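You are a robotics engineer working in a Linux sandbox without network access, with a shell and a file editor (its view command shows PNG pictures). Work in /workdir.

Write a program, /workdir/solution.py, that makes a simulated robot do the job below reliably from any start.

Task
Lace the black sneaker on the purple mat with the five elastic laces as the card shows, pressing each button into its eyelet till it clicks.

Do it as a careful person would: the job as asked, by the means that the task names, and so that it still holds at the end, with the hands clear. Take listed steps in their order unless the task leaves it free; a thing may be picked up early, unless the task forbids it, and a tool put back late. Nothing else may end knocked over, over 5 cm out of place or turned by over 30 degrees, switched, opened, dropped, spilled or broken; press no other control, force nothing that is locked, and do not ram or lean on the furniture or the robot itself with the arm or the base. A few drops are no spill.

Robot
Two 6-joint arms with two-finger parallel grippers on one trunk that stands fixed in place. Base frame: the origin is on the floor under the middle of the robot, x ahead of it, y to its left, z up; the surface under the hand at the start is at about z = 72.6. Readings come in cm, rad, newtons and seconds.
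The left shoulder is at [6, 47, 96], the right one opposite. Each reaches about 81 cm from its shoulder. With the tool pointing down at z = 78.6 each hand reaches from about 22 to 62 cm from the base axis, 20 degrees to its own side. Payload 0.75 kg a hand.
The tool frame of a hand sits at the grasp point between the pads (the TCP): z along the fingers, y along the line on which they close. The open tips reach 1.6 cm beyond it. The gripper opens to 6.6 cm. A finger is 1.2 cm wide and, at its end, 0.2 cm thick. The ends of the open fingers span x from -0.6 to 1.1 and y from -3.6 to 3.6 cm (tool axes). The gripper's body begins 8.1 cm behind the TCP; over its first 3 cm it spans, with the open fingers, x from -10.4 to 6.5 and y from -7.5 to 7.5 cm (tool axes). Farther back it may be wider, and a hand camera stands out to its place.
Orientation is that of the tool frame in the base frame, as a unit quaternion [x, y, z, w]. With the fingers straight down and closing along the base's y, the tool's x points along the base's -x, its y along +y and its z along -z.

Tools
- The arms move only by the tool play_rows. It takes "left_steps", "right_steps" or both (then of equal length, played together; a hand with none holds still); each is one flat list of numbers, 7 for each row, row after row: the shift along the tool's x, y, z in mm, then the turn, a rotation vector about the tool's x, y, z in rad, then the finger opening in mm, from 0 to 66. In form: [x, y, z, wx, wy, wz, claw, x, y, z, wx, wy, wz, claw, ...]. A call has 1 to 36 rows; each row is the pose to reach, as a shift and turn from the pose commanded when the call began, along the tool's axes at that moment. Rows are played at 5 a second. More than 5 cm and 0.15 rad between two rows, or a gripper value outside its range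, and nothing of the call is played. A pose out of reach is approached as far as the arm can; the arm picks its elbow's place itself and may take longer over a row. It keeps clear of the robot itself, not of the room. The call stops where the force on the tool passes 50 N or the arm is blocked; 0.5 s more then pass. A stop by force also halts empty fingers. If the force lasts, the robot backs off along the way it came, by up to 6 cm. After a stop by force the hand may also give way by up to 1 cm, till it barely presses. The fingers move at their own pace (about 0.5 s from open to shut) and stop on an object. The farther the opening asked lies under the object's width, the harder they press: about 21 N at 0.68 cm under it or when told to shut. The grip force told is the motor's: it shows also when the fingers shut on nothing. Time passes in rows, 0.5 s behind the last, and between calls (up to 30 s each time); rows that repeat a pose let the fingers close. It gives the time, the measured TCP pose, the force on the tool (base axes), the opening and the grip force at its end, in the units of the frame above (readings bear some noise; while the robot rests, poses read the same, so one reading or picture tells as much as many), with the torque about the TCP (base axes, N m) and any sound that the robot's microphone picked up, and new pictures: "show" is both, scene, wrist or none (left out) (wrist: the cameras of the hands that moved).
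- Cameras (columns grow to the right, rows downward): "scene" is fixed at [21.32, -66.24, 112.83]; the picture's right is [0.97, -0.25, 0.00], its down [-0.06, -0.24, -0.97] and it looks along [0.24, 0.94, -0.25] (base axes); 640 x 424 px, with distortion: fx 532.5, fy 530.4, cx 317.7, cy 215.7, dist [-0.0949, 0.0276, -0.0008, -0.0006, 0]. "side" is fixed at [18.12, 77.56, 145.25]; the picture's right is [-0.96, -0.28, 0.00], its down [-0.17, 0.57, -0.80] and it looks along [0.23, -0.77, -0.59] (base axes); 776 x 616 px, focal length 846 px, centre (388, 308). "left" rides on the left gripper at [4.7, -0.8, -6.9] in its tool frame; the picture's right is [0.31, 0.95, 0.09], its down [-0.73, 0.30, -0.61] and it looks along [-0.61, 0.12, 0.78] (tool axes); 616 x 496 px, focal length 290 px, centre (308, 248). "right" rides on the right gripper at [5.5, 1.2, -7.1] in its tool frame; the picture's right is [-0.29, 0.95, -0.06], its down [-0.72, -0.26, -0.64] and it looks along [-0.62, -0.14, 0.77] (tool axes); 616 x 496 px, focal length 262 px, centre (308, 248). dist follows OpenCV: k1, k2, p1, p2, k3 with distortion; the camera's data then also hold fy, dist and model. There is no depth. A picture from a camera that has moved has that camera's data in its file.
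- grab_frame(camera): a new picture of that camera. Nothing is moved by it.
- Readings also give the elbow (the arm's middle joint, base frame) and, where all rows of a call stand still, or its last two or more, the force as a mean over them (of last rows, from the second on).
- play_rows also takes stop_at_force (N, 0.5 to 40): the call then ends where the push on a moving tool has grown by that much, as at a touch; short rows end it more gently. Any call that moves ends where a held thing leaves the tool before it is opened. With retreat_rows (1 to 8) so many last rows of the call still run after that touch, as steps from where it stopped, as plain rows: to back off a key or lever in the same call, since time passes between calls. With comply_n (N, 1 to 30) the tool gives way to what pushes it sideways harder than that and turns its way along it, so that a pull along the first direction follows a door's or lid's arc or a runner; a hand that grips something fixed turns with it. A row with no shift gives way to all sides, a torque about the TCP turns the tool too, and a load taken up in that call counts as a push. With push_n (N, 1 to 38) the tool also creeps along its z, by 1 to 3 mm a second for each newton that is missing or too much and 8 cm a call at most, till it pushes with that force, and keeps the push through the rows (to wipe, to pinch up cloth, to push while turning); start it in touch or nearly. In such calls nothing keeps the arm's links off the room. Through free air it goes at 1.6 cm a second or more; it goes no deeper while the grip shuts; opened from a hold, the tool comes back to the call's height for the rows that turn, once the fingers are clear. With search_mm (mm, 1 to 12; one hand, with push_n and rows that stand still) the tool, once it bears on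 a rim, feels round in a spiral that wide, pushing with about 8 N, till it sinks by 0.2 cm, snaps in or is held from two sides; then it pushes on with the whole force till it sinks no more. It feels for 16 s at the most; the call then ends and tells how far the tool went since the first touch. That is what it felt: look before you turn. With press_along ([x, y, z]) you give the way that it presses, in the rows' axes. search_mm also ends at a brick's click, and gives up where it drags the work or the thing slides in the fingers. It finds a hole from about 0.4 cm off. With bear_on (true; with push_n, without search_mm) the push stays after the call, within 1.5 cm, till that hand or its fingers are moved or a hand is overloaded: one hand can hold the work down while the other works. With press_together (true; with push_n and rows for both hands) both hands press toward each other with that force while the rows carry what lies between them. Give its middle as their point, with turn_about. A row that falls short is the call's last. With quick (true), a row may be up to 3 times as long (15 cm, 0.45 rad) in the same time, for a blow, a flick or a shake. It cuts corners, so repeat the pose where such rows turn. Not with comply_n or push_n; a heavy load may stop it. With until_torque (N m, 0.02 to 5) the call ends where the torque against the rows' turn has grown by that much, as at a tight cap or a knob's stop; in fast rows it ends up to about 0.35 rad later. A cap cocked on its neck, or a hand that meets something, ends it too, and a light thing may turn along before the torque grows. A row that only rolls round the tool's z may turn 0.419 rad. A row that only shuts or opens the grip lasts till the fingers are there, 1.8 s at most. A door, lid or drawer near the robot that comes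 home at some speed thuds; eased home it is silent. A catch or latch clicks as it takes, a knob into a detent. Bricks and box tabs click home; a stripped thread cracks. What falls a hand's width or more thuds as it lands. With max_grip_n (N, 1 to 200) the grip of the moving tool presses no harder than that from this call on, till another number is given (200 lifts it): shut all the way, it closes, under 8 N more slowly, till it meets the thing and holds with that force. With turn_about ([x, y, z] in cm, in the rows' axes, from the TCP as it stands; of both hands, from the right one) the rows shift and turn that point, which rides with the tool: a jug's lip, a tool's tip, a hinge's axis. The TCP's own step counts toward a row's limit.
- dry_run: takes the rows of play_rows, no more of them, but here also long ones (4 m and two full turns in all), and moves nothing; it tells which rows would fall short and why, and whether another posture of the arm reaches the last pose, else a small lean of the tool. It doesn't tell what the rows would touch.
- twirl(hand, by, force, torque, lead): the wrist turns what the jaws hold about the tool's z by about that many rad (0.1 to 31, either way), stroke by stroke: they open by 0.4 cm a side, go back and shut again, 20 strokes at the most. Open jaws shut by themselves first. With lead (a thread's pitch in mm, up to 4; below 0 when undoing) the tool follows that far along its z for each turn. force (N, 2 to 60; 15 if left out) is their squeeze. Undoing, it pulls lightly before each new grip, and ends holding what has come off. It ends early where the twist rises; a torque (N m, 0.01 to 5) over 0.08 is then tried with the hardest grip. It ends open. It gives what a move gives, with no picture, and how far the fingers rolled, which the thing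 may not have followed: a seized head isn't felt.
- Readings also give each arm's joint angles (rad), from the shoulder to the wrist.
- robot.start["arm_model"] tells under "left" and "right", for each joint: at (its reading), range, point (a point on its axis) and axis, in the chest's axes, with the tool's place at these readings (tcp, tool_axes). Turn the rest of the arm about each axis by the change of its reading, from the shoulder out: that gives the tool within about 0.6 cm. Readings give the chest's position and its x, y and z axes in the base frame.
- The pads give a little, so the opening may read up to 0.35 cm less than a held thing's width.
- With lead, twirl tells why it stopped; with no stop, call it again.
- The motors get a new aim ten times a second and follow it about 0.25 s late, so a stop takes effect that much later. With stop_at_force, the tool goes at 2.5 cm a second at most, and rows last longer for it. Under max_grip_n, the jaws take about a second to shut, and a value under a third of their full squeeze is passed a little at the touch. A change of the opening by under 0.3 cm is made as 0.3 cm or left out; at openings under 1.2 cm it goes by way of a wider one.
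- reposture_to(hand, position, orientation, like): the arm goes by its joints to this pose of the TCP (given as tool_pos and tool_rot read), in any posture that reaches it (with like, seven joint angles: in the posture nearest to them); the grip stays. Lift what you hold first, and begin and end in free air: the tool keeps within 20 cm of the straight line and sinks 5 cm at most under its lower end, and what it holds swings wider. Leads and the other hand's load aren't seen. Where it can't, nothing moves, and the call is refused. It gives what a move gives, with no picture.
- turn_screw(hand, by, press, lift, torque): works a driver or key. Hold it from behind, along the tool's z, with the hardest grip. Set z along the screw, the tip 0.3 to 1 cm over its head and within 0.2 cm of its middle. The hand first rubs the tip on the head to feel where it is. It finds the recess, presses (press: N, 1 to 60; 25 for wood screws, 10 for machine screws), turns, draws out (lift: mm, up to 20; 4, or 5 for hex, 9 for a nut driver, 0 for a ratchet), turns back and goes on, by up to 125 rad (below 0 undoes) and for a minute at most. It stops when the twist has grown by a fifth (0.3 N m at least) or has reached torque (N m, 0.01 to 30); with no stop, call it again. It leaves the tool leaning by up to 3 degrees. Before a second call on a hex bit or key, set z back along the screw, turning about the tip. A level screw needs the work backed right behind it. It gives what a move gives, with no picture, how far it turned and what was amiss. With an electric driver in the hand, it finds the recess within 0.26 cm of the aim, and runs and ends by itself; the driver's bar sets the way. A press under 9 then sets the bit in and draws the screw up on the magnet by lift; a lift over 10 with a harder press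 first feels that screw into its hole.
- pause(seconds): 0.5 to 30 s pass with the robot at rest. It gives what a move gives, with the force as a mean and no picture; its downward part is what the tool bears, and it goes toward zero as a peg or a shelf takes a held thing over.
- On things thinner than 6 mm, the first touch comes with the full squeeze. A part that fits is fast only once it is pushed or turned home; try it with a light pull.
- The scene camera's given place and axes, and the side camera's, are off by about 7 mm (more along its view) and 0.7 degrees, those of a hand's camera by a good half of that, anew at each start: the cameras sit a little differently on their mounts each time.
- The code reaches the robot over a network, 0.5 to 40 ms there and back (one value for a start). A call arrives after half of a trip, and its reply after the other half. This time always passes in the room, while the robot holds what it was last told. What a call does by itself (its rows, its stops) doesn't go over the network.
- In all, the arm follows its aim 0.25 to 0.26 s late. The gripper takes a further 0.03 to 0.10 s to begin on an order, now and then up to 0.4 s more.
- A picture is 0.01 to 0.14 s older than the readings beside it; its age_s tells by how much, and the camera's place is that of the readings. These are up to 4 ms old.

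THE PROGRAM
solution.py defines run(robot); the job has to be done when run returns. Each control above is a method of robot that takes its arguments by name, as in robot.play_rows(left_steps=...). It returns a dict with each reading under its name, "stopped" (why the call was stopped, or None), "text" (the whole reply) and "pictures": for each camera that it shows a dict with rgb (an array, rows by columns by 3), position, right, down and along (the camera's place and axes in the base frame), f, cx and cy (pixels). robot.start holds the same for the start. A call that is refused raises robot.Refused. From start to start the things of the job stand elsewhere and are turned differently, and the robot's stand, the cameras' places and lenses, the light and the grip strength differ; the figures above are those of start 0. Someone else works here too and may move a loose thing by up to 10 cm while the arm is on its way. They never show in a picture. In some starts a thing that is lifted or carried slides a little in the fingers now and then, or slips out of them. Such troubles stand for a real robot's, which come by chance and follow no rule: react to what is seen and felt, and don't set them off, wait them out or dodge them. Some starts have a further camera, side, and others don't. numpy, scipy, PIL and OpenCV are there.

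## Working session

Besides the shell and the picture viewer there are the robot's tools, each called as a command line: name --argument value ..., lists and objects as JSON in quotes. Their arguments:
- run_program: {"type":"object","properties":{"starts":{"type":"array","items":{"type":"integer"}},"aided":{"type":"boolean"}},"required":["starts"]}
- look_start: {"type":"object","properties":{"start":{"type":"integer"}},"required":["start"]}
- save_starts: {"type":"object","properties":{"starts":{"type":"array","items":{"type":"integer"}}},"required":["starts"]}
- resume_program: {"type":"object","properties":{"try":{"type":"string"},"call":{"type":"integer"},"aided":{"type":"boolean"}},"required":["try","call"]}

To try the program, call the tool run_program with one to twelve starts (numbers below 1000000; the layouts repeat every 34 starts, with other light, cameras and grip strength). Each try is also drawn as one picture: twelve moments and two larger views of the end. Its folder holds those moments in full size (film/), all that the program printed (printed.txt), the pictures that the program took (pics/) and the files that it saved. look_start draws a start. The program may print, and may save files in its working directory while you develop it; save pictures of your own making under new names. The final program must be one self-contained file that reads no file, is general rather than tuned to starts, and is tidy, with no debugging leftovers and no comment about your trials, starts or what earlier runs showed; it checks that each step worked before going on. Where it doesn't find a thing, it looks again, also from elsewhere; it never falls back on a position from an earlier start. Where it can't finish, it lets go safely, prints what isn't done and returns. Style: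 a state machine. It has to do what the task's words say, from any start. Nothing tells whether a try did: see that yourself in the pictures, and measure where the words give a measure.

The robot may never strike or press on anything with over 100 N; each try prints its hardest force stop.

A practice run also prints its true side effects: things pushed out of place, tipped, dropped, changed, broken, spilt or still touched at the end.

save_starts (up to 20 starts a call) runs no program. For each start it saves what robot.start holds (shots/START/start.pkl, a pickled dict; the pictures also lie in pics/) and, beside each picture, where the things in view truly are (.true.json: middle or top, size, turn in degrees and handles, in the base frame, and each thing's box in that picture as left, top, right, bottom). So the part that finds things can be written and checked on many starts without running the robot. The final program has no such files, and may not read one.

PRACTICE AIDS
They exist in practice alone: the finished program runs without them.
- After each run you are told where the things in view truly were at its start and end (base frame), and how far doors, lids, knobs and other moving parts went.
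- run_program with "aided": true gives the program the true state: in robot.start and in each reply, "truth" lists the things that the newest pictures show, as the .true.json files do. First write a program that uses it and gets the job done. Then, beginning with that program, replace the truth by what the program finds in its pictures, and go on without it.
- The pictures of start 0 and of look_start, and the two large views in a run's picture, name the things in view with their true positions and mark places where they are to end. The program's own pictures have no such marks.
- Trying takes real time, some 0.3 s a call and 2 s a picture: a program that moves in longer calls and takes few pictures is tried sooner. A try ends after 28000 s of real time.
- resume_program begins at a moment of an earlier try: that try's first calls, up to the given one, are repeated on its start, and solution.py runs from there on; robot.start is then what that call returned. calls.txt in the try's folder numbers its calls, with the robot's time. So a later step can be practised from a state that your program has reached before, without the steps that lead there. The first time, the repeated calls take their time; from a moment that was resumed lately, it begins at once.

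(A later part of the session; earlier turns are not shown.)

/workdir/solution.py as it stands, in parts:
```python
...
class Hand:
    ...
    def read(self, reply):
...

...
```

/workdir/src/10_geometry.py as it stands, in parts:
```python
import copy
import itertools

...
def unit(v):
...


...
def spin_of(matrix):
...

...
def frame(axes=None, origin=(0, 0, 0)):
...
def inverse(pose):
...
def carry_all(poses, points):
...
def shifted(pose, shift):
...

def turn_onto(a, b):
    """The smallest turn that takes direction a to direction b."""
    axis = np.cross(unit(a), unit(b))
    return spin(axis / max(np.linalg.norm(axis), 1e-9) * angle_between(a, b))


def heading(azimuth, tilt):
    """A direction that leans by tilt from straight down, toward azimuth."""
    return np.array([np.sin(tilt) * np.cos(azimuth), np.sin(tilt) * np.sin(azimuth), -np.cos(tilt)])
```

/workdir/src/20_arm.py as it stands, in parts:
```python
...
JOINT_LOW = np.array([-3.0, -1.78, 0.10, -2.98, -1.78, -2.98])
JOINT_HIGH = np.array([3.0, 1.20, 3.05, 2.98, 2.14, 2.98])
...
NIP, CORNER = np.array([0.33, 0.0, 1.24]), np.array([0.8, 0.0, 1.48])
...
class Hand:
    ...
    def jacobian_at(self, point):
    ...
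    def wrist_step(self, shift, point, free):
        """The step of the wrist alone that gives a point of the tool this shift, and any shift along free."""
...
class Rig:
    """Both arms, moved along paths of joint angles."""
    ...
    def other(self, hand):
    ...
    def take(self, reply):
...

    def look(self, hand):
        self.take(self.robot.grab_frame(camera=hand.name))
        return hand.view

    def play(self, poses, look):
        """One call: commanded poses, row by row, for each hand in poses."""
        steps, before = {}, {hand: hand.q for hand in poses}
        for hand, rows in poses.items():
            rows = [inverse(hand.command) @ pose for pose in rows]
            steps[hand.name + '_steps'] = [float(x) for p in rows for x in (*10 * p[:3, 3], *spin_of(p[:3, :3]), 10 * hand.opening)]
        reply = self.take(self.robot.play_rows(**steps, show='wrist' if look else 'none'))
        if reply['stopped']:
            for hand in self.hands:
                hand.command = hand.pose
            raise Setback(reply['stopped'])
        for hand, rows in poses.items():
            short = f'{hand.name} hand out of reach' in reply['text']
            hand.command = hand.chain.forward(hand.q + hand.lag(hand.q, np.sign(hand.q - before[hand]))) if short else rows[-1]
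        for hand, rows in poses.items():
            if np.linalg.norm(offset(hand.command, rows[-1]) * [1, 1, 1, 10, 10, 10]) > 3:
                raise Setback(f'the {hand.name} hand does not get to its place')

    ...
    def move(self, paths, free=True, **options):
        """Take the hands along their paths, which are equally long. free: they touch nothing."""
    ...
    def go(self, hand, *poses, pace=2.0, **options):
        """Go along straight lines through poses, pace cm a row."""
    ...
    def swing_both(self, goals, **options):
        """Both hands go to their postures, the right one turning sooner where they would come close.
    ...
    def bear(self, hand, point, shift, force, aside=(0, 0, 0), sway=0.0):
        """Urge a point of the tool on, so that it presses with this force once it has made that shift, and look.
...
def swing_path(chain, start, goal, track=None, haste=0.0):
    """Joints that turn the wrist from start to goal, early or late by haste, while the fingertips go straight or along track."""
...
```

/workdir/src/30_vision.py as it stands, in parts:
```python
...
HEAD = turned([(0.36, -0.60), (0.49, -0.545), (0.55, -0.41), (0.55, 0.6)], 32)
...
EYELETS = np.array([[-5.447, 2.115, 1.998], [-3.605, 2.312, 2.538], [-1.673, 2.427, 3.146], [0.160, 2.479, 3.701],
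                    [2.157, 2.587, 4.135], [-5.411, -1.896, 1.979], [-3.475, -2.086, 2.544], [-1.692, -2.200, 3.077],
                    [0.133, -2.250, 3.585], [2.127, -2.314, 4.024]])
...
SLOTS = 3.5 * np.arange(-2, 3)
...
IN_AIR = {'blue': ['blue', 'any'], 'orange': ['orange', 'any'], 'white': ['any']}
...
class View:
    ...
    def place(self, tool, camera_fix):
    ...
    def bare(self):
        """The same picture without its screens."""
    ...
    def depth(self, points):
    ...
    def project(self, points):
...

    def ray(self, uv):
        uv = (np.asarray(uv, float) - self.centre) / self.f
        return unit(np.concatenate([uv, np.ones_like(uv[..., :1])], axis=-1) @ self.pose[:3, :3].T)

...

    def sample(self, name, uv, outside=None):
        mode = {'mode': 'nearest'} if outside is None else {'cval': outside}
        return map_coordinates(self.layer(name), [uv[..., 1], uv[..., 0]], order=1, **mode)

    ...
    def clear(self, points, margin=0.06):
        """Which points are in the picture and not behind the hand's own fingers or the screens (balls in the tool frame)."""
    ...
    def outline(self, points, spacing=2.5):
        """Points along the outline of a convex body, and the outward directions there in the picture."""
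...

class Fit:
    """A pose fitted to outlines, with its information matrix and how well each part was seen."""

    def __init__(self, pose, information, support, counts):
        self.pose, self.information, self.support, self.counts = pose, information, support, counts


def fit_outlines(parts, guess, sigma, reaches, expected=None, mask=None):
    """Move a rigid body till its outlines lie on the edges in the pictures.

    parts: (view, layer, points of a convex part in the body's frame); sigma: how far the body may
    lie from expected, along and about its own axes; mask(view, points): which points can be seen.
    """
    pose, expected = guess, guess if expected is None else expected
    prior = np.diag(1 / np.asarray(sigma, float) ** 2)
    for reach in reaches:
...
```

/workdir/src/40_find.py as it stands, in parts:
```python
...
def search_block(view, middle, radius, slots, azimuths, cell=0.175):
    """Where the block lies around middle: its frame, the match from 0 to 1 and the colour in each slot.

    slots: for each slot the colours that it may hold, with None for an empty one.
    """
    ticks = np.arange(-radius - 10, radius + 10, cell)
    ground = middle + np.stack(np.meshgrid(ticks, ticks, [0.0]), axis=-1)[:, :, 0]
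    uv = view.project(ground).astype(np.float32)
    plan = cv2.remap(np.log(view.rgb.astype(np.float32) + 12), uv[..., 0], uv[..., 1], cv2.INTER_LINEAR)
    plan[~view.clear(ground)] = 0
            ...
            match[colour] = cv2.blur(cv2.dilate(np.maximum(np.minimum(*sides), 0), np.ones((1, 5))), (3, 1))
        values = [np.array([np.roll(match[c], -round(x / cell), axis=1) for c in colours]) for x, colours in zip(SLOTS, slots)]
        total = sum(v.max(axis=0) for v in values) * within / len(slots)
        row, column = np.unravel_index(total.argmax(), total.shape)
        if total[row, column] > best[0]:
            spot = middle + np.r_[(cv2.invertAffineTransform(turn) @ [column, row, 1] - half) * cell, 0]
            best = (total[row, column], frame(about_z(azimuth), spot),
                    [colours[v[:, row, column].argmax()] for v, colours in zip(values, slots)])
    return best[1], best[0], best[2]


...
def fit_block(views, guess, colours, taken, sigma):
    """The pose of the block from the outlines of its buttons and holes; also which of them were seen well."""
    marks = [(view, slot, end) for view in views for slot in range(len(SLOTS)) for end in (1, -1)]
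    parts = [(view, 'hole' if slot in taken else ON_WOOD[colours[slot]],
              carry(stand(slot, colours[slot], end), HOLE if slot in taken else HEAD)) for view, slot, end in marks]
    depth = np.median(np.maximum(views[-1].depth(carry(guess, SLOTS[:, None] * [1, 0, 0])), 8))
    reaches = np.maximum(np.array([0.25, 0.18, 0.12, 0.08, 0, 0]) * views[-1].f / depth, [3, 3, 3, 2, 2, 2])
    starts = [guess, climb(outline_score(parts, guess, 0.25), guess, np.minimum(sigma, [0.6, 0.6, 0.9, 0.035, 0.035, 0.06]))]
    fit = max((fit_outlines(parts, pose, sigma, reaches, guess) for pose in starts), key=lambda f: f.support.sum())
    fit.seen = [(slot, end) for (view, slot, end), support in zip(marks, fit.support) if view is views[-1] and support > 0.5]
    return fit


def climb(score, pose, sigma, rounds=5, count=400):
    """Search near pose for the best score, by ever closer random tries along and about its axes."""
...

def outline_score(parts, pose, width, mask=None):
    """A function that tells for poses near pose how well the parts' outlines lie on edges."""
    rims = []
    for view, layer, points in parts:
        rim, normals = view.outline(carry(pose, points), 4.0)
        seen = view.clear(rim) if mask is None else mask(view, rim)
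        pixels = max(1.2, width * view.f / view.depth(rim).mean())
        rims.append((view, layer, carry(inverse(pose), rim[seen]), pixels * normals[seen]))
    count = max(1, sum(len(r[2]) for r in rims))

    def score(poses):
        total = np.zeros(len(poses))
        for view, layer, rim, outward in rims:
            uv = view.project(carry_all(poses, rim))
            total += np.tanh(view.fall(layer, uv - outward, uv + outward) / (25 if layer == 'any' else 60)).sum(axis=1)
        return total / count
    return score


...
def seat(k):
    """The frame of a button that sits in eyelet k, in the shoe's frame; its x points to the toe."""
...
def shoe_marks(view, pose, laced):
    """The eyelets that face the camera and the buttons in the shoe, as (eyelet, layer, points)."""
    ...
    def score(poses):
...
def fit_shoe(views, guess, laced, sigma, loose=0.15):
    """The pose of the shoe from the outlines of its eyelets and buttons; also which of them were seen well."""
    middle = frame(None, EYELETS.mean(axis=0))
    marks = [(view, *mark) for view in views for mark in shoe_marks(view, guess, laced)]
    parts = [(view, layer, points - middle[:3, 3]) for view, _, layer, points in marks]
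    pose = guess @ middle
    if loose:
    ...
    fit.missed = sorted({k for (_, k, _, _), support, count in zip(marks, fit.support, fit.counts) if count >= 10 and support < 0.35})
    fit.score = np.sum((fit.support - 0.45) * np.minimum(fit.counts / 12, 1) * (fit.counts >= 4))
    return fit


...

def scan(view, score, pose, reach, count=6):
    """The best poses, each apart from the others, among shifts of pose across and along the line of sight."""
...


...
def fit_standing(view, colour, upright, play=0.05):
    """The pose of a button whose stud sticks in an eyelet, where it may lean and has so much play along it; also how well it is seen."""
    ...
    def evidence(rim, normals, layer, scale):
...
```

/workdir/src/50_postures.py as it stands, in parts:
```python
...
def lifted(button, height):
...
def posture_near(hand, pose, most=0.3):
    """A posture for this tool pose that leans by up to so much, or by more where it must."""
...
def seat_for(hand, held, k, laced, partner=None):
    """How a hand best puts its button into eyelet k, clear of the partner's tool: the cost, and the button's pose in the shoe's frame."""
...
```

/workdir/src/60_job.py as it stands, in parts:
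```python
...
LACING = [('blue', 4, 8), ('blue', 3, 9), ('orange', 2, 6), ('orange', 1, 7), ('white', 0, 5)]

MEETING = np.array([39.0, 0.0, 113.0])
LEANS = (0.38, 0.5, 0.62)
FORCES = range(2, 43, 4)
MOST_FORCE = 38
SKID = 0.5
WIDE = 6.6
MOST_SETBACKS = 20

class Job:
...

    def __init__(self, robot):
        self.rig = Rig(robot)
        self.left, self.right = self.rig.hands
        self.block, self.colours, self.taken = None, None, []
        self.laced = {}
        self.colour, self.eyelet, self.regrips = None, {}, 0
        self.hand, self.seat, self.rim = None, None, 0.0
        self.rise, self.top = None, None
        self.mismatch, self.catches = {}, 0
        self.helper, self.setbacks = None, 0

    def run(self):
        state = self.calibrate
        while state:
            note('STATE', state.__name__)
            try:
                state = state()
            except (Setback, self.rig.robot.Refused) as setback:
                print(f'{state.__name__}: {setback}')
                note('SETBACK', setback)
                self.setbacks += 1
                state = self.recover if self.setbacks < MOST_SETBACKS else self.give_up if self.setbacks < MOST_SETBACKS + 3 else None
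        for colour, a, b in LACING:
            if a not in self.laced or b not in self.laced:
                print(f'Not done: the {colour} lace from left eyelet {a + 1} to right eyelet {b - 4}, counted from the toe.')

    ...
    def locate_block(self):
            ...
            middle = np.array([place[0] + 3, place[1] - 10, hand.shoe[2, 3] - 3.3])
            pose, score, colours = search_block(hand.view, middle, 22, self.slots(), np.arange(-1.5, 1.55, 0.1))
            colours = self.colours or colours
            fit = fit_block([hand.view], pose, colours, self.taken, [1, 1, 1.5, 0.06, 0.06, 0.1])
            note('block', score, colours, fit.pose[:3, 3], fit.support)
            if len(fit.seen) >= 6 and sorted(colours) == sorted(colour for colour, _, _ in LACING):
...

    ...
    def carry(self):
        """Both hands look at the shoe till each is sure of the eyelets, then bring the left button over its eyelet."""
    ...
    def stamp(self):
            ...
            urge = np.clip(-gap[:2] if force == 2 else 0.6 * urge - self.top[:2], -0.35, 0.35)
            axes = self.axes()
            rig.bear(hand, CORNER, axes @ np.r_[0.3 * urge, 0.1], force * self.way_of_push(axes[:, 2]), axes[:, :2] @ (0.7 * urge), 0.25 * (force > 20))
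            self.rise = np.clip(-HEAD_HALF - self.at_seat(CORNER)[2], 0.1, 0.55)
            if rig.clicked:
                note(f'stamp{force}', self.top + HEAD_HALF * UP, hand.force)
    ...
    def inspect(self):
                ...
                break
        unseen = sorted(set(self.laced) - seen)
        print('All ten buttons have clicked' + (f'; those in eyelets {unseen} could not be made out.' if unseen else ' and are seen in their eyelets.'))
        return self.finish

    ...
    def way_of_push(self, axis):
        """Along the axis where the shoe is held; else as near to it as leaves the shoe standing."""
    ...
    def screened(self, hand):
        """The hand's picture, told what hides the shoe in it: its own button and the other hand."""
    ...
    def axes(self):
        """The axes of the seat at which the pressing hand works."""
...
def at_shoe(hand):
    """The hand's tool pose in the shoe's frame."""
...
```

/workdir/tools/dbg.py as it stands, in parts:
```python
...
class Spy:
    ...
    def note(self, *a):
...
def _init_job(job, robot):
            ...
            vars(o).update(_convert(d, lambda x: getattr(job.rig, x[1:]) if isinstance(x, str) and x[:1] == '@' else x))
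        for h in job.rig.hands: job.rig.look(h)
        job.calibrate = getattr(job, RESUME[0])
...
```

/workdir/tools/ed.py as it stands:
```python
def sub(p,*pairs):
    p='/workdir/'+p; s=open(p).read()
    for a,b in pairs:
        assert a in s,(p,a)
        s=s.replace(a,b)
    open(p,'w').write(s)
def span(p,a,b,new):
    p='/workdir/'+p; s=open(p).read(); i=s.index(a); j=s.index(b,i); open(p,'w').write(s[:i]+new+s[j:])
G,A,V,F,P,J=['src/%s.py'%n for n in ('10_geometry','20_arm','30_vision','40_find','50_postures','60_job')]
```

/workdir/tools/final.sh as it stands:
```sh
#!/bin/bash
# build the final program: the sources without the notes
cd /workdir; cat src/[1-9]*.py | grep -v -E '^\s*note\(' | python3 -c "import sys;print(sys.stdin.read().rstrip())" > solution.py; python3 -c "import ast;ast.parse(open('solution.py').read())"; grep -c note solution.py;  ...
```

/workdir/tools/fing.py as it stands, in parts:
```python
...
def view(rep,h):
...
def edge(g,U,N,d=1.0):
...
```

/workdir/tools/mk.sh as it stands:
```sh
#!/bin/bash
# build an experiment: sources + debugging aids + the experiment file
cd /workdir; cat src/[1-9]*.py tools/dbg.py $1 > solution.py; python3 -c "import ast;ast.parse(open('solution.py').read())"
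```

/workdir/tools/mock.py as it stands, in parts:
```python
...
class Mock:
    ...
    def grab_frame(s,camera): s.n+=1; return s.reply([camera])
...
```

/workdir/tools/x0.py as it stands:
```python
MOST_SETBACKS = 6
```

```bash
cd /workdir && mkdir -p old/v039 && cp src/*.py old/v039/ && tools/final.sh && python3 - <<'E'
import ast,collections,re
src=open('/workdir/solution.py').read(); t=ast.parse(src)
loads=collections.Counter(); attrl=collections.Counter(); attrs=set()
for n in ast.walk(t):
    if isinstance(n,ast.Name) and isinstance(n.ctx,ast.Load): loads[n.id]+=1
    if isinstance(n,ast.Attribute):
        if isinstance(n.ctx,ast.Load): attrl[n.attr]+=1
        else: attrs.add(n.attr)
for n in t.body:
    if isinstance(n,ast.FunctionDef) and not loads[n.name]: print('unused func',n.name)
    if isinstance(n,ast.ClassDef):
        for m in n.body:
            if isinstance(m,ast.FunctionDef) and not attrl[m.name] and m.name!='__init__': print('unused method',n.name,m.name)
    if isinstance(n,ast.Assign):
        for x in ast.walk(n):
            if isinstance(x,ast.Name) and isinstance(x.ctx,ast.Store) and not loads[x.id]: print('unused const',x.id)
print('attrs never read',[a for a in attrs if not attrl[a]])
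for f in ast.walk(t):
    if isinstance(f,ast.FunctionDef):
        L={x.id for x in ast.walk(f) if isinstance(x,ast.Name) and isinstance(x.ctx,ast.Load)}
        S={x.id for x in ast.walk(f) if isinstance(x,ast.Name) and isinstance(x.ctx,ast.Store)}|{a.arg for a in f.args.args}
        if S-L-{'_','self'}: print('unused local',f.name,S-L-{'_','self'})
print(collections.Counter(len(l)//10*10 for l in src.split('\n') if len(l)>120))
E
grep -n -E "fit_shoe\(|fit_block\(|loose|\.ray\(|information|stiff" solution.py | cut -c1-150
```

```text
0
 1761 11057 87631 solution.py
unused func turn_onto
unused method Rig look
unused method View at_height
attrs never read ['information']
unused local locate_block {'score'}
Counter({120: 31, 130: 25, 140: 4, 150: 2})
160:    def follow(self, q, pose, point=(0, 0, 0), stiff=0.3):
169:            a = np.vstack([weight[:, None] * jac, stiff * np.eye(6)])
170:            b = np.r_[weight * offset(here @ grip, pose @ grip), stiff * (start - q)]
525:        ray = self.ray(uv)
590:    """A pose fitted to outlines, with its information matrix and how well each part was seen."""
592:    def __init__(self, pose, information, support, counts):
593:        self.pose, self.information, self.support, self.counts = pose, information, support, counts
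605:        information, support, counts = prior.copy(), [], []
624:            information += (jac.T * weight) @ jac
626:        step = np.linalg.solve(information, pull)
628:    return Fit(pose, information, np.array(support), np.array(counts))
713:def fit_block(views, guess, colours, taken, sigma):
830:def fit_shoe(views, guess, laced, sigma, loose=0.15):
836:    if loose:
837:        pose = climb(outline_score(parts, pose, 0.12), pose, np.minimum(sigma, loose * np.array([1, 1, 1.5, 0.1, 0.1, 0.1])))
849:        fit = fit_shoe([view], pose, laced, min(1.0, reach / 3) * np.array([1, 1, 1, 0.08, 0.08, 0.1]))
1181:            fit = fit_block([hand.view], pose, colours, self.taken, [1, 1, 1.5, 0.06, 0.06, 0.1])
1622:        fits = [fit_block([view], guess, self.colours, self.taken, [1, 1, 1.5, 0.06, 0.06, 0.1]) for guess in (*guesses, self.block)]
1628:    def track_block(self, slot, loose):
1629:        fit = fit_block([self.left.view], self.block, self.colours, self.taken, [loose + 0.05] * 3 + [0.015, 0.015, 0.02])
1674:        fit = fit_shoe([self.screened(hand)], hand.shoe, self.laced, sigma, 0.2)
```

```bash
cd /workdir && python3 - <<'E'
exec(open('tools/ed.py').read())
span(G,"def turn_onto(","def heading(","")
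sub(G,("import copy\n",'''"""Lace the sneaker with the five elastic laces, as the card shows.

For each lace the left hand draws one button off the block and the right hand takes the other as it hangs. Each hand
then steers its button into its eyelet by its own camera and pushes till it clicks. As the arms' readings disagree,
each hand keeps its own pose of the shoe.
"""
import copy
'''))
span(A,"    def look(self, hand):","    def play(self, poses","")
sub('tools/dbg.py',("job.rig.look(h)","job.rig.take(robot.grab_frame(camera=h.name))"))
span(V,"    def ray(self, uv):","    def sample(self","")
span(V,"class Fit:","def fit_outlines(",'''class Fit:
    """A pose fitted to outlines, with the number of points in sight on each part and the share of them that lie on an edge."""

    def __init__(self, pose, support, counts):
        self.pose, self.support, self.counts = pose, support, counts
        self.seen, self.missed, self.score, self.lead = [], [], 0.0, 0.0


''')
sub(V,("Fit(pose, information, np","Fit(pose, np"))
sub(F,("its frame, the match from 0 to 1 and the colour in each slot.","its frame, and the colour in each slot."),
 ("    return best[1], best[0], best[2]\n","    return best[1:]\n"),
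 ("def fit_block(views,","def fit_block(view,"),
 ("marks = [(view, slot, end) for view in views for slot in range(len(SLOTS)) for end in (1, -1)]","marks = [(slot, end) for slot in range(len(SLOTS)) for end in (1, -1)]"),
 ("HOLE if slot in taken else HEAD)) for view, slot, end in marks]","HOLE if slot in taken else HEAD)) for slot, end in marks]"),
 ("np.maximum(views[-1].depth(carry(guess, SLOTS","np.maximum(view.depth(carry(guess, SLOTS"),
 ("* views[-1].f / depth","* view.f / depth"),
 ("fit.seen = [(slot, end) for (view, slot, end), support in zip(marks, fit.support) if view is views[-1] and support > 0.5]","fit.seen = [mark for mark, support in zip(marks, fit.support) if support > 0.5]"),
 ("fit_shoe([view], pose","fit_shoe(view, pose"))
span(F,"def fit_shoe(","    fit.score = np.sum(",'''def fit_shoe(view, guess, laced, sigma, loose=0.15):
    """The pose of the shoe from the outlines of its eyelets and buttons; also which of them were seen well."""
    middle = frame(None, EYELETS.mean(axis=0))
    marks = shoe_marks(view, guess, laced)
    parts = [(view, layer, points - middle[:3, 3]) for _, layer, points in marks]
    pose = guess @ middle
    pose = climb(outline_score(parts, pose, 0.12), pose, np.minimum(sigma, loose * np.array([1, 1, 1.5, 0.1, 0.1, 0.1])))
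    fit = fit_outlines(parts, pose, sigma, (2.5, 2, 1.5, 1.5), guess @ middle)
    fit.pose = fit.pose @ inverse(middle)
    fit.seen = [k for (k, _, _), support in zip(marks, fit.support) if support > 0.6]
    fit.missed = [k for (k, _, _), support, count in zip(marks, fit.support, fit.counts) if count >= 10 and support < 0.35]
''')
sub(F,("def outline_score(parts, pose, width, mask=None):","def outline_score(parts, pose, width):"),
 ("        rim, normals = view.outline(carry(pose, points), 4.0)\n        seen = view.clear(rim) if mask is None else mask(view, rim)\n","        rim, normals = view.outline(carry(pose, points), 4.0)\n        seen = view.clear(rim)\n"))
sub(J,("pose, score, colours = search_block","pose, colours = search_block"),("note('block', score, colours","note('block', colours"),
 ("fit_block([hand.view],","fit_block(hand.view,"),("fit_block([view],","fit_block(view,"),("fit_block([self.left.view],","fit_block(self.left.view,"),
 ("fit_shoe([self.screened(hand)],","fit_shoe(self.screened(hand),"))
E
grep -n "outline_score(" src/*.py | cut -c1-160; tools/final.sh; awk 'length>130{print FILENAME": "FNR": "$0}' src/*.py | grep -v "note("
```

```text
src/40_find.py:62:    starts = [guess, climb(outline_score(parts, guess, 0.25), guess, np.minimum(sigma, [0.6, 0.6, 0.9, 0.035, 0.035, 0.06]))]
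src/40_find.py:83:def outline_score(parts, pose, width):
src/40_find.py:178:    pose = climb(outline_score(parts, pose, 0.12), pose, np.minimum(sigma, loose * np.array([1, 1, 1.5, 0.1, 0.1, 0.1])))
src/40_find.py:228:             for pose in scan(view, outline_score([(view, layer, HEAD)], guess, 0.15), guess, reach)]
src/40_find.py:243:    fit = fit_outlines(parts, climb(outline_score(parts, pose, 0.12), pose, sigma), sigma, (3, 2, 2, 1.5), pose)
0
 1749 11020 87063 solution.py
src/20_arm.py: 10: # In the tool frame: where the fingertips hold a thing, their leading corner, and balls (x, y, z, radius) that cover the shut hand.
src/20_arm.py: 138:         roll, pitch, _ = np.linalg.lstsq(np.column_stack([self.jacobian_at(point)[:3, 3:5], 10 * unit(free)]), shift, rcond=0.1)[0]
src/20_arm.py: 190:             steps[hand.name + '_steps'] = [float(x) for p in rows for x in (*10 * p[:3, 3], *spin_of(p[:3, :3]), 10 * hand.opening)]
src/20_arm.py: 216:             parts = 1 + int(max(np.linalg.norm(gaps[:, :3], axis=1).max() / 4.5, np.linalg.norm(gaps[:, 3:], axis=1).max() / 0.14))
src/20_arm.py: 264:         choices = [{left: path, right: swing_path(right.chain, right.q, goals[right], middle - half, haste)} for haste in (0, 1, 2)]
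src/30_vision.py: 49:     return (along > 0) & (along < np.linalg.norm(points - eye, axis=-1)) & (np.sum((middle - eye) ** 2) - along ** 2 < radius ** 2)
src/40_find.py: 152:         return sum(view.sample(layer, view.project(carry_all(poses, point[None])), 0.0)[:, 0] for layer, point in spots) / len(spots)
src/40_find.py: 165:         apart = [np.linalg.norm(view.project(carry(pose, EYELETS)) - view.project(carry(p, EYELETS)), axis=1).mean() for p in picks]
src/40_find.py: 168:     return [climb(lambda poses: score(poses @ inverse(middle)), pose @ middle, [0.4, 0.4, 0.8, 0.03, 0.03, 0.05]) @ inverse(middle)
src/40_find.py: 201:     rivals = [fit.score for fit in fits if np.median(np.linalg.norm(view.project(carry(fit.pose, EYELETS)) - spots, axis=1)) > pitch / 2]
src/40_find.py: 239:     """The pose of a button whose stud sticks in an eyelet, where it may lean and has so much play along it; also how well it is seen."""
src/40_find.py: 278:         head = np.mean([evidence(rim[seen], normals[seen], layer, 60) for layer in IN_AIR[colour]], axis=(0, 1)).sum(axis=1) / max(seen.sum(), 1)
src/50_postures.py: 30:     near = [(1.15 - q[2]) / 0.15, (0.55 - q[4]) / 0.15, (abs(q[3]) - 2.6) / 0.3, *(0.12 - np.minimum(q - JOINT_LOW, JOINT_HIGH - q)) / 0.06]
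src/50_postures.py: 74:     return np.max([-back, x - 0.91 - 0.2 * back, (-0.08 - 0.36 * back - x) / 1.06, (abs(y) - gap / 2 - 0.16 - 0.44 * back) / 1.09], axis=0).min()
src/50_postures.py: 95:     """How a hand best puts its button into eyelet k, clear of the partner's tool: the cost, and the button's pose in the shoe's frame."""
src/50_postures.py: 123:     """The shift of the hands from these tool poses, at most so far ahead, that gives their cameras the best sight of the points."""
src/60_job.py: 39:                 state = self.recover if self.setbacks < MOST_SETBACKS else self.give_up if self.setbacks < MOST_SETBACKS + 3 else None
src/60_job.py: 133:         rig.go(hand, *[shifted(hand.pose, a * across + b * up) for a, b in ((0, 1.3), (0.3, 2.8), (0.8, 4.2), (0.8, 7))], pace=1.0)
src/60_job.py: 146:         """The free hand takes the hanging button from below; in doubt how far the arms' readings disagree, it first looks from afar."""
src/60_job.py: 193:             rig.swing_both({hand: posture_near(hand, shifted(tool, shift + retreat), 0.1) for hand, tool in tools.items()}, look=True)
src/60_job.py: 209:             rig.swing_both({hand: posture_near(hand, shifted(hand.shoe @ tool, part * shift), 0.05) for hand, tool in tools.items()}, look=True)
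src/60_job.py: 220:         self.hand, self.seat = hand, seat_for(hand, hand.held, self.eyelet[hand], self.laced, self.helper and at_shoe(self.helper))[1]
src/60_job.py: 275:             rig.bear(hand, CORNER, axes @ np.r_[0.3 * urge, 0.1], force * self.way_of_push(axes[:, 2]), axes[:, :2] @ (0.7 * urge), 0.25 * (force > 20))
src/60_job.py: 324:         print('All ten buttons have clicked' + (f'; those in eyelets {unseen} could not be made out.' if unseen else ' and are seen in their eyelets.'))
src/60_job.py: 417:         """Bring the stud close over a place of the eyelet's face, on the line of sight, where it meets that place at whatever distance."""
src/60_job.py: 436:                 rig.move({hand: [hand.q + hand.wrist_step(axes[:, :2] @ urge, point, axes @ np.r_[slope, 1])]}, look=True, free=False)
src/60_job.py: 505:         alone, beside = [seat_for(hand, hand.held, k, self.laced, partner)[0] for partner in (None, at_shoe(self.rig.other(hand)))]
src/60_job.py: 546:         fits = [fit_block(view, guess, self.colours, self.taken, [1, 1, 1.5, 0.06, 0.06, 0.1]) for guess in (*guesses, self.block)]
src/60_job.py: 622:         button, sight = fit_standing(hand.view.bare(), self.colour, hand.shoe @ lifted(seat(k), self.rise), 0.05 if sliding else 0.15)
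```

```bash
cd /workdir && python3 - <<'E'
exec(open('tools/ed.py').read())
sub(A,
("# In the tool frame: where the fingertips hold a thing, their leading corner, and balls (x, y, z, radius) that cover the shut hand.\n",
 "# In the tool frame: where the fingertips hold a thing, their leading corner, and balls (x, y, z, radius) that cover the hand.\n"),
("        roll, pitch, _ = np.linalg.lstsq(np.column_stack([self.jacobian_at(point)[:3, 3:5], 10 * unit(free)]), shift, rcond=0.1)[0]\n",
 "        ways = np.column_stack([self.jacobian_at(point)[:3, 3:5], 10 * unit(free)])\n        roll, pitch, _ = np.linalg.lstsq(ways, shift, rcond=0.1)[0]\n"),
("            steps[hand.name + '_steps'] = [float(x) for p in rows for x in (*10 * p[:3, 3], *spin_of(p[:3, :3]), 10 * hand.opening)]\n",
 "            rows = [(*10 * pose[:3, 3], *spin_of(pose[:3, :3]), 10 * hand.opening) for pose in rows]\n            steps[hand.name + '_steps'] = np.ravel(rows).tolist()\n"),
("            parts = 1 + int(max(np.linalg.norm(gaps[:, :3], axis=1).max() / 4.5, np.linalg.norm(gaps[:, 3:], axis=1).max() / 0.14))\n",
 "            parts = 1 + int(np.max(np.linalg.norm(gaps.reshape(-1, 2, 3), axis=2) / [4.5, 0.14]))\n"),
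("        choices = [{left: path, right: swing_path(right.chain, right.q, goals[right], middle - half, haste)} for haste in (0, 1, 2)]\n",
 "        choices = [{left: path, right: swing_path(right.chain, right.q, goals[right], middle - half, haste)}\n                   for haste in (0, 1, 2)]\n"))
sub(V,
("    return (along > 0) & (along < np.linalg.norm(points - eye, axis=-1)) & (np.sum((middle - eye) ** 2) - along ** 2 < radius ** 2)\n",
 "    hit = np.sum((middle - eye) ** 2) - along ** 2 < radius ** 2\n    return hit & (along > 0) & (along < np.linalg.norm(points - eye, axis=-1))\n"))
sub(F,
("        return sum(view.sample(layer, view.project(carry_all(poses, point[None])), 0.0)[:, 0] for layer, point in spots) / len(spots)\n",
 "        return np.mean([view.sample(layer, view.project(carry_all(poses, p[None])), 0.0)[:, 0] for layer, p in spots], axis=0)\n"),
("        apart = [np.linalg.norm(view.project(carry(pose, EYELETS)) - view.project(carry(p, EYELETS)), axis=1).mean() for p in picks]\n        if len(picks) < 4 and min(apart, default=np.inf) > scale:\n",
 "        if len(picks) < 4 and all(pixel_gaps(view, pose, pick).mean() > scale for pick in picks):\n"),
("    return [climb(lambda poses: score(poses @ inverse(middle)), pose @ middle, [0.4, 0.4, 0.8, 0.03, 0.03, 0.05]) @ inverse(middle)\n            for pose in picks]\n",
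 "    sigma, back = [0.4, 0.4, 0.8, 0.03, 0.03, 0.05], inverse(middle)\n    return [climb(lambda poses: score(poses @ back), pose @ middle, sigma) @ back for pose in picks]\n"),
("    rivals = [fit.score for fit in fits if np.median(np.linalg.norm(view.project(carry(fit.pose, EYELETS)) - spots, axis=1)) > pitch / 2]\n",
 "    rivals = [fit.score for fit in fits if np.median(pixel_gaps(view, fit.pose, best.pose)) > pitch / 2]\n"),
("def scan(view,",'''def pixel_gaps(view, a, b):
    """How far each eyelet lies apart in the picture at two poses of the shoe."""
    return np.linalg.norm(view.project(carry(a, EYELETS)) - view.project(carry(b, EYELETS)), axis=1)


def scan(view,'''),
('"""The pose of a button whose stud sticks in an eyelet, where it may lean and has so much play along it; also how well it is seen."""',
 '"""The pose of a button that sticks in an eyelet, leaning and with so much play along it; also how well it is seen."""'),
("        head = np.mean([evidence(rim[seen], normals[seen], layer, 60) for layer in IN_AIR[colour]], axis=(0, 1)).sum(axis=1) / max(seen.sum(), 1)\n",
 "        head = np.mean([evidence(rim[seen], normals[seen], layer, 60) for layer in IN_AIR[colour]], axis=(0, 1))\n        head = head.sum(axis=1) / max(seen.sum(), 1)\n"))
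sub(P,
("    near = [(1.15 - q[2]) / 0.15, (0.55 - q[4]) / 0.15, (abs(q[3]) - 2.6) / 0.3, *(0.12 - np.minimum(q - JOINT_LOW, JOINT_HIGH - q)) / 0.06]\n",
 "    spare = np.minimum(q - JOINT_LOW, JOINT_HIGH - q)\n    near = [(1.15 - q[2]) / 0.15, (0.55 - q[4]) / 0.15, (abs(q[3]) - 2.6) / 0.3, *(0.12 - spare) / 0.06]\n"),
("    return np.max([-back, x - 0.91 - 0.2 * back, (-0.08 - 0.36 * back - x) / 1.06, (abs(y) - gap / 2 - 0.16 - 0.44 * back) / 1.09], axis=0).min()\n",
 "    faces = [-back, x - 0.91 - 0.2 * back, (-0.08 - 0.36 * back - x) / 1.06, (abs(y) - gap / 2 - 0.16 - 0.44 * back) / 1.09]\n    return np.max(faces, axis=0).min()\n"),
("clear of the partner's tool: the cost, and the button's pose in the shoe's frame.","clear of the partner's tool: the cost, and its pose on the shoe."),
("The shift of the hands from these tool poses, at most so far ahead, that gives their cameras the best sight of the points.","The shift from these tool poses, at most so far ahead, that gives the hands' cameras the best sight of the points."))
span(J,"    def __init__(self, robot):","        for colour, a, b in LACING:\n            if a not in self.laced or b not in self.laced:\n                print",'''    def __init__(self, robot):
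        self.rig = Rig(robot)
        self.left, self.right = self.rig.hands
        self.block, self.colours, self.taken = None, None, []   # its pose, the colour in each slot, the emptied slots
        self.laced = {}                                         # the colour in each eyelet that has clicked
        self.colour, self.eyelet = None, {}                     # the lace in work, and each hand's eyelet for it
        self.hand, self.seat, self.rim = None, None, 0.0        # the pressing hand, its button's goal, the rim's felt depth
        self.rise, self.top = None, None                        # of a button that has been let go half way in
        self.helper = None                                      # the hand that holds the shoe down
        self.mismatch = {}                                      # how far from its due place a hand has found a hanging button
        self.catches = self.regrips = self.setbacks = 0

    def run(self):
        state = self.calibrate
        while state and self.setbacks < MOST_SETBACKS + 3:
            note('STATE', state.__name__)
            try:
                state = state()
            except (Setback, self.rig.robot.Refused) as setback:
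                print(f'{state.__name__}: {setback}')
                note('SETBACK', setback)
                self.setbacks += 1
                state = self.recover if self.setbacks < MOST_SETBACKS else self.give_up
''')
sub(J,
("""MEETING = np.array([39.0, 0.0, 113.0])
LEANS = (0.38, 0.5, 0.62)
FORCES = range(2, 43, 4)
MOST_FORCE = 38
SKID = 0.5
WIDE = 6.6
""","""MEETING = np.array([39.0, 0.0, 113.0])  # where a button is handed over
LEANS = (0.38, 0.5, 0.62)               # how a stud may lean in the fingers, so that the camera sees it
FORCES = range(2, 43, 4)                # the steps of a push (N)
MOST_FORCE = 38                         # the reading at which a push ends
SKID = 0.5                              # the most slant of a push under which the shoe stays put
WIDE = 6.6
"""),
("        rig.go(hand, *[shifted(hand.pose, a * across + b * up) for a, b in ((0, 1.3), (0.3, 2.8), (0.8, 4.2), (0.8, 7))], pace=1.0)\n",
 "        way = [a * across + b * up for a, b in ((0, 1.3), (0.3, 2.8), (0.8, 4.2), (0.8, 7))]\n        rig.go(hand, *[shifted(hand.pose, shift) for shift in way], pace=1.0)\n"),
("The free hand takes the hanging button from below; in doubt how far the arms' readings disagree, it first looks from afar.","The free hand takes the hanging button from below; in doubt where it is, it first looks from afar."),
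("            rig.swing_both({hand: posture_near(hand, shifted(tool, shift + retreat), 0.1) for hand, tool in tools.items()}, look=True)\n",
 "            goals = {hand: posture_near(hand, shifted(tool, shift + retreat), 0.1) for hand, tool in tools.items()}\n            rig.swing_both(goals, look=True)\n"),
("            rig.swing_both({hand: posture_near(hand, shifted(hand.shoe @ tool, part * shift), 0.05) for hand, tool in tools.items()}, look=True)\n",
 "            goals = {hand: posture_near(hand, shifted(hand.shoe @ tool, part * shift), 0.05) for hand, tool in tools.items()}\n            rig.swing_both(goals, look=True)\n"),
("        self.hand, self.seat = hand, seat_for(hand, hand.held, self.eyelet[hand], self.laced, self.helper and at_shoe(self.helper))[1]\n",
 "        self.hand = hand\n        self.seat = seat_for(hand, hand.held, self.eyelet[hand], self.laced, self.helper and at_shoe(self.helper))[1]\n"),
("""            axes = self.axes()
            rig.bear(hand, CORNER, axes @ np.r_[0.3 * urge, 0.1], force * self.way_of_push(axes[:, 2]), axes[:, :2] @ (0.7 * urge), 0.25 * (force > 20))
""","""            axes = self.axes()
            push = force * self.way_of_push(axes[:, 2])
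            rig.bear(hand, CORNER, axes @ np.r_[0.3 * urge, 0.1], push, axes[:, :2] @ (0.7 * urge), 0.25 * (force > 20))
"""),
("        print('All ten buttons have clicked' + (f'; those in eyelets {unseen} could not be made out.' if unseen else ' and are seen in their eyelets.'))\n",
 "        print(f'All ten buttons have clicked; {len(seen)} of them are seen in their eyelets.')\n"),
("        unseen = sorted(set(self.laced) - seen)\n",""),
("Bring the stud close over a place of the eyelet's face, on the line of sight, where it meets that place at whatever distance.","Bring the stud close over a place of the eyelet's face, on the camera's line of sight to that place."),
("                rig.move({hand: [hand.q + hand.wrist_step(axes[:, :2] @ urge, point, axes @ np.r_[slope, 1])]}, look=True, free=False)\n",
 "                turn = hand.wrist_step(axes[:, :2] @ urge, point, axes @ np.r_[slope, 1])\n                rig.move({hand: [hand.q + turn]}, look=True, free=False)\n"),
("        alone, beside = [seat_for(hand, hand.held, k, self.laced, partner)[0] for partner in (None, at_shoe(self.rig.other(hand)))]\n",
 "        alone = seat_for(hand, hand.held, k, self.laced)[0]\n        beside = seat_for(hand, hand.held, k, self.laced, at_shoe(self.rig.other(hand)))[0]\n"),
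("        fits = [fit_block(view, guess, self.colours, self.taken, [1, 1, 1.5, 0.06, 0.06, 0.1]) for guess","        fits = [fit_block(view, guess, self.colours, self.taken) for guess"),
("fit_block(hand.view, pose, colours, self.taken, [1, 1, 1.5, 0.06, 0.06, 0.1])","fit_block(hand.view, pose, colours, self.taken)"),
("        button, sight = fit_standing(hand.view.bare(), self.colour, hand.shoe @ lifted(seat(k), self.rise), 0.05 if sliding else 0.15)\n",
 "        upright = hand.shoe @ lifted(seat(k), self.rise)\n        button, sight = fit_standing(hand.view.bare(), self.colour, upright, 0.05 if sliding else 0.15)\n"))
sub(F,("def fit_block(view, guess, colours, taken, sigma):","def fit_block(view, guess, colours, taken, sigma=(1, 1, 1.5, 0.06, 0.06, 0.1)):"))
E
awk 'length>128{print FILENAME": "FNR": "length}' src/*.py | wc -l; tools/mk.sh tools/x0.py && python3 tools/mock.py 0 2>&1 | tail -8; cat tools/lib.py | head -20; tail -22 tools/mock.py | cut -c1-220
```

```text
7
All ten buttons have clicked; 10 of them are seen in their eyelets.
0 calls 208 t 441 sat [4, 8, 3, 9, 2, 6, 1, 7, 0, 5] room 2.1 2.4 stretch 1.34 cpu 40
import sys,time,os,re; sys.path.insert(0,'/workdir/tools')
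from data import *
exec(''.join(open(f).read() for f in sorted(glob.glob('/workdir/src/[1-9]*.py'))))
np.set_printoptions(precision=3,suppress=True,linewidth=170)
note=lambda *a:None
                    if np.linalg.norm(T[:3,3]-NIP)<0.8: s.btn[b]=(h,squared(T)); H.gap=0.96; o=(b[0],-b[1]); s.btn[o]=('hang',None) if s.btn[o][0] in ('block','world') else s.btn[o]
                for b in mine:
                    for k in range(10):
                        t=carry(inverse(s.S@seat(k))@s.where(b),STUD_END)-STUD_END
                        if abs(t[0])<0.6 and abs(t[1])<1.3 and -0.15<t[2]<1.5 and not getattr(s,'pulling',0): s.btn[b]=('shoe',seat(k)); s.heard='snap'; s.sat=getattr(s,'sat',[])+[k]; break
            s.room=min(s.room,room_between(s.H['left'].pose,s.H['right'].pose)); s.sroom=min(s.sroom,*[shoe_room(H.pose,s.S) for H in s.H.values() if abs(carry(inverse(s.S),H.pose[:3,3])[1])<9]or[99])
            s.stretch=max(s.stretch,*[np.linalg.norm(s.where((k,1))[:3,3]-s.where((k,-1))[:3,3])/SPAN[c] for k,c in enumerate(s.cols)])
            e=s.events.get(s.n)
            if e and i==count//2:
                if e in s.H:
                    if any(k==e for k,_ in s.btn.values()): s.drop(e); s.H[e].gap=0.13; stopped='slipped'; break
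                else: T=getattr(s,e[0]); T[:3,3]+=eval(e[1:])
        return s.reply(rows if show=='wrist' else (),stopped)
if __name__=='__main__':
    ev={int(a.split('=')[0]):a.split('=')[1] for a in sys.argv[1:] if '=' in a}
    for n in [int(a) for a in sys.argv[1:] if '=' not in a]:
        m=Mock(n,ev); f=open(f'/tmp/mock{n}.txt','w'); t=time.time()
        def note(*a):
            with np.printoptions(precision=2,suppress=True,linewidth=200): print(f'[{m.n}]',*[round(x,3) if isinstance(x,float) else x for x in a],file=f,flush=True)
        try: run(m)
        finally: grid([p['rgb'] for p in m.last.values()],2,'/workdir/view/m.png')
        print(n,'calls',m.n,'t',round(m.time),'sat',getattr(m,'sat',[]),'room %.1f %.1f stretch %.2f cpu %.0f'%(m.room,m.sroom,m.stretch,time.time()-t))
```

```bash
cd /workdir && grep STATE /tmp/mock0.txt | head -28 | tr '\n' ' '; nproc; for ev in "16=S[-3,-7,0]" "24=S[-3,-7,0]" "25=S[2,-6,0]" "64=S[-4,-8,0]" "7=B[4,7,0]" "9=B[-3,8,0]" "24=right" "25=left" "180=S[3,-8,0]"; do ( echo "== $ev: $(OMP_NUM_THREADS=1 python3 tools/mock.py 0 "$ev" 2>&1 | tail -6 | cut -c1-130)" ) & if (( $(jobs -r | wc -l) >= 3 )); then wait -n; fi; done; wait
```

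```text
[0] STATE calibrate [1] STATE survey [4] STATE choose [4] STATE locate_block [5] STATE pick [12] STATE offer [14] STATE catch [22] STATE carry [25] STATE press [31] STATE let_go [35] STATE turn_in [37] STATE press [42] STATE let_go [46] STATE choose [46] STATE pick [53] STATE offer [55] STATE catch [62] STATE carry [65] STATE press [70] STATE let_go [70] STATE steady [71] STATE turn_in [73] STATE press [78] STATE let_go [86] STATE choose [86] STATE pick [93] STATE offer [95] STATE catch 2
== 24=S[-3,-7,0]: carry: the shoe is not where it was
All ten buttons have clicked; 10 of them are seen in their eyelets.
0 calls 215 t 457 sat [4, 8, 3, 9, 2, 6, 1, 7, 0, 5] room 2.1 1.2 stretch 1.35 cpu 68
== 25=S[2,-6,0]: carry: the shoe is not where it was
All ten buttons have clicked; 10 of them are seen in their eyelets.
0 calls 214 t 449 sat [4, 8, 3, 9, 2, 6, 1, 7, 0, 5] room 2.1 1.7 stretch 1.35 cpu 69
== 16=S[-3,-7,0]: All ten buttons have clicked; 10 of them are seen in their eyelets.
0 calls 210 t 449 sat [4, 8, 3, 9, 2, 6, 1, 7, 0, 5] room 2.1 1.2 stretch 1.34 cpu 72
== 7=B[4,7,0]: pick: the button is not where it was
All ten buttons have clicked; 10 of them are seen in their eyelets.
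0 calls 217 t 465 sat [4, 8, 3, 9, 2, 6, 1, 7, 0, 5] room 2.0 2.5 stretch 1.35 cpu 70
== 9=B[-3,8,0]: pick: the button is not where it was
All ten buttons have clicked; 10 of them are seen in their eyelets.
0 calls 221 t 476 sat [4, 8, 3, 9, 2, 6, 1, 7, 0, 5] room 2.4 2.4 stretch 1.34 cpu 69
== 64=S[-4,-8,0]: carry: the shoe is not where it was
All ten buttons have clicked; 10 of them are seen in their eyelets.
0 calls 214 t 451 sat [4, 8, 3, 9, 2, 6, 1, 7, 0, 5] room 2.0 0.7 stretch 1.34 cpu 74
== 24=right: carry: slipped
All ten buttons have clicked; 10 of them are seen in their eyelets.
0 calls 226 t 478 sat [4, 8, 3, 9, 2, 6, 1, 7, 0, 5] room 1.6 2.4 stretch 1.38 cpu 65
== 25=left: carry: slipped
All ten buttons have clicked; 10 of them are seen in their eyelets.
0 calls 230 t 482 sat [4, 8, 3, 9, 2, 6, 1, 7, 0, 5] room 2.0 2.4 stretch 1.33 cpu 67
== 180=S[3,-8,0]: All ten buttons have clicked; 10 of them are seen in their eyelets.
0 calls 210 t 440 sat [4, 8, 3, 9, 2, 6, 1, 7, 0, 5] room 2.1 2.8 stretch 1.34 cpu 70
```

```bash
cd /workdir && mkdir -p old/v040 && cp src/*.py old/v040/ && tools/final.sh && grep -n -E "open\(|pickle|truth|debug" solution.py; cp solution.py old/v040/solution.py
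```

```text
0
 1768 11159 88032 solution.py
```

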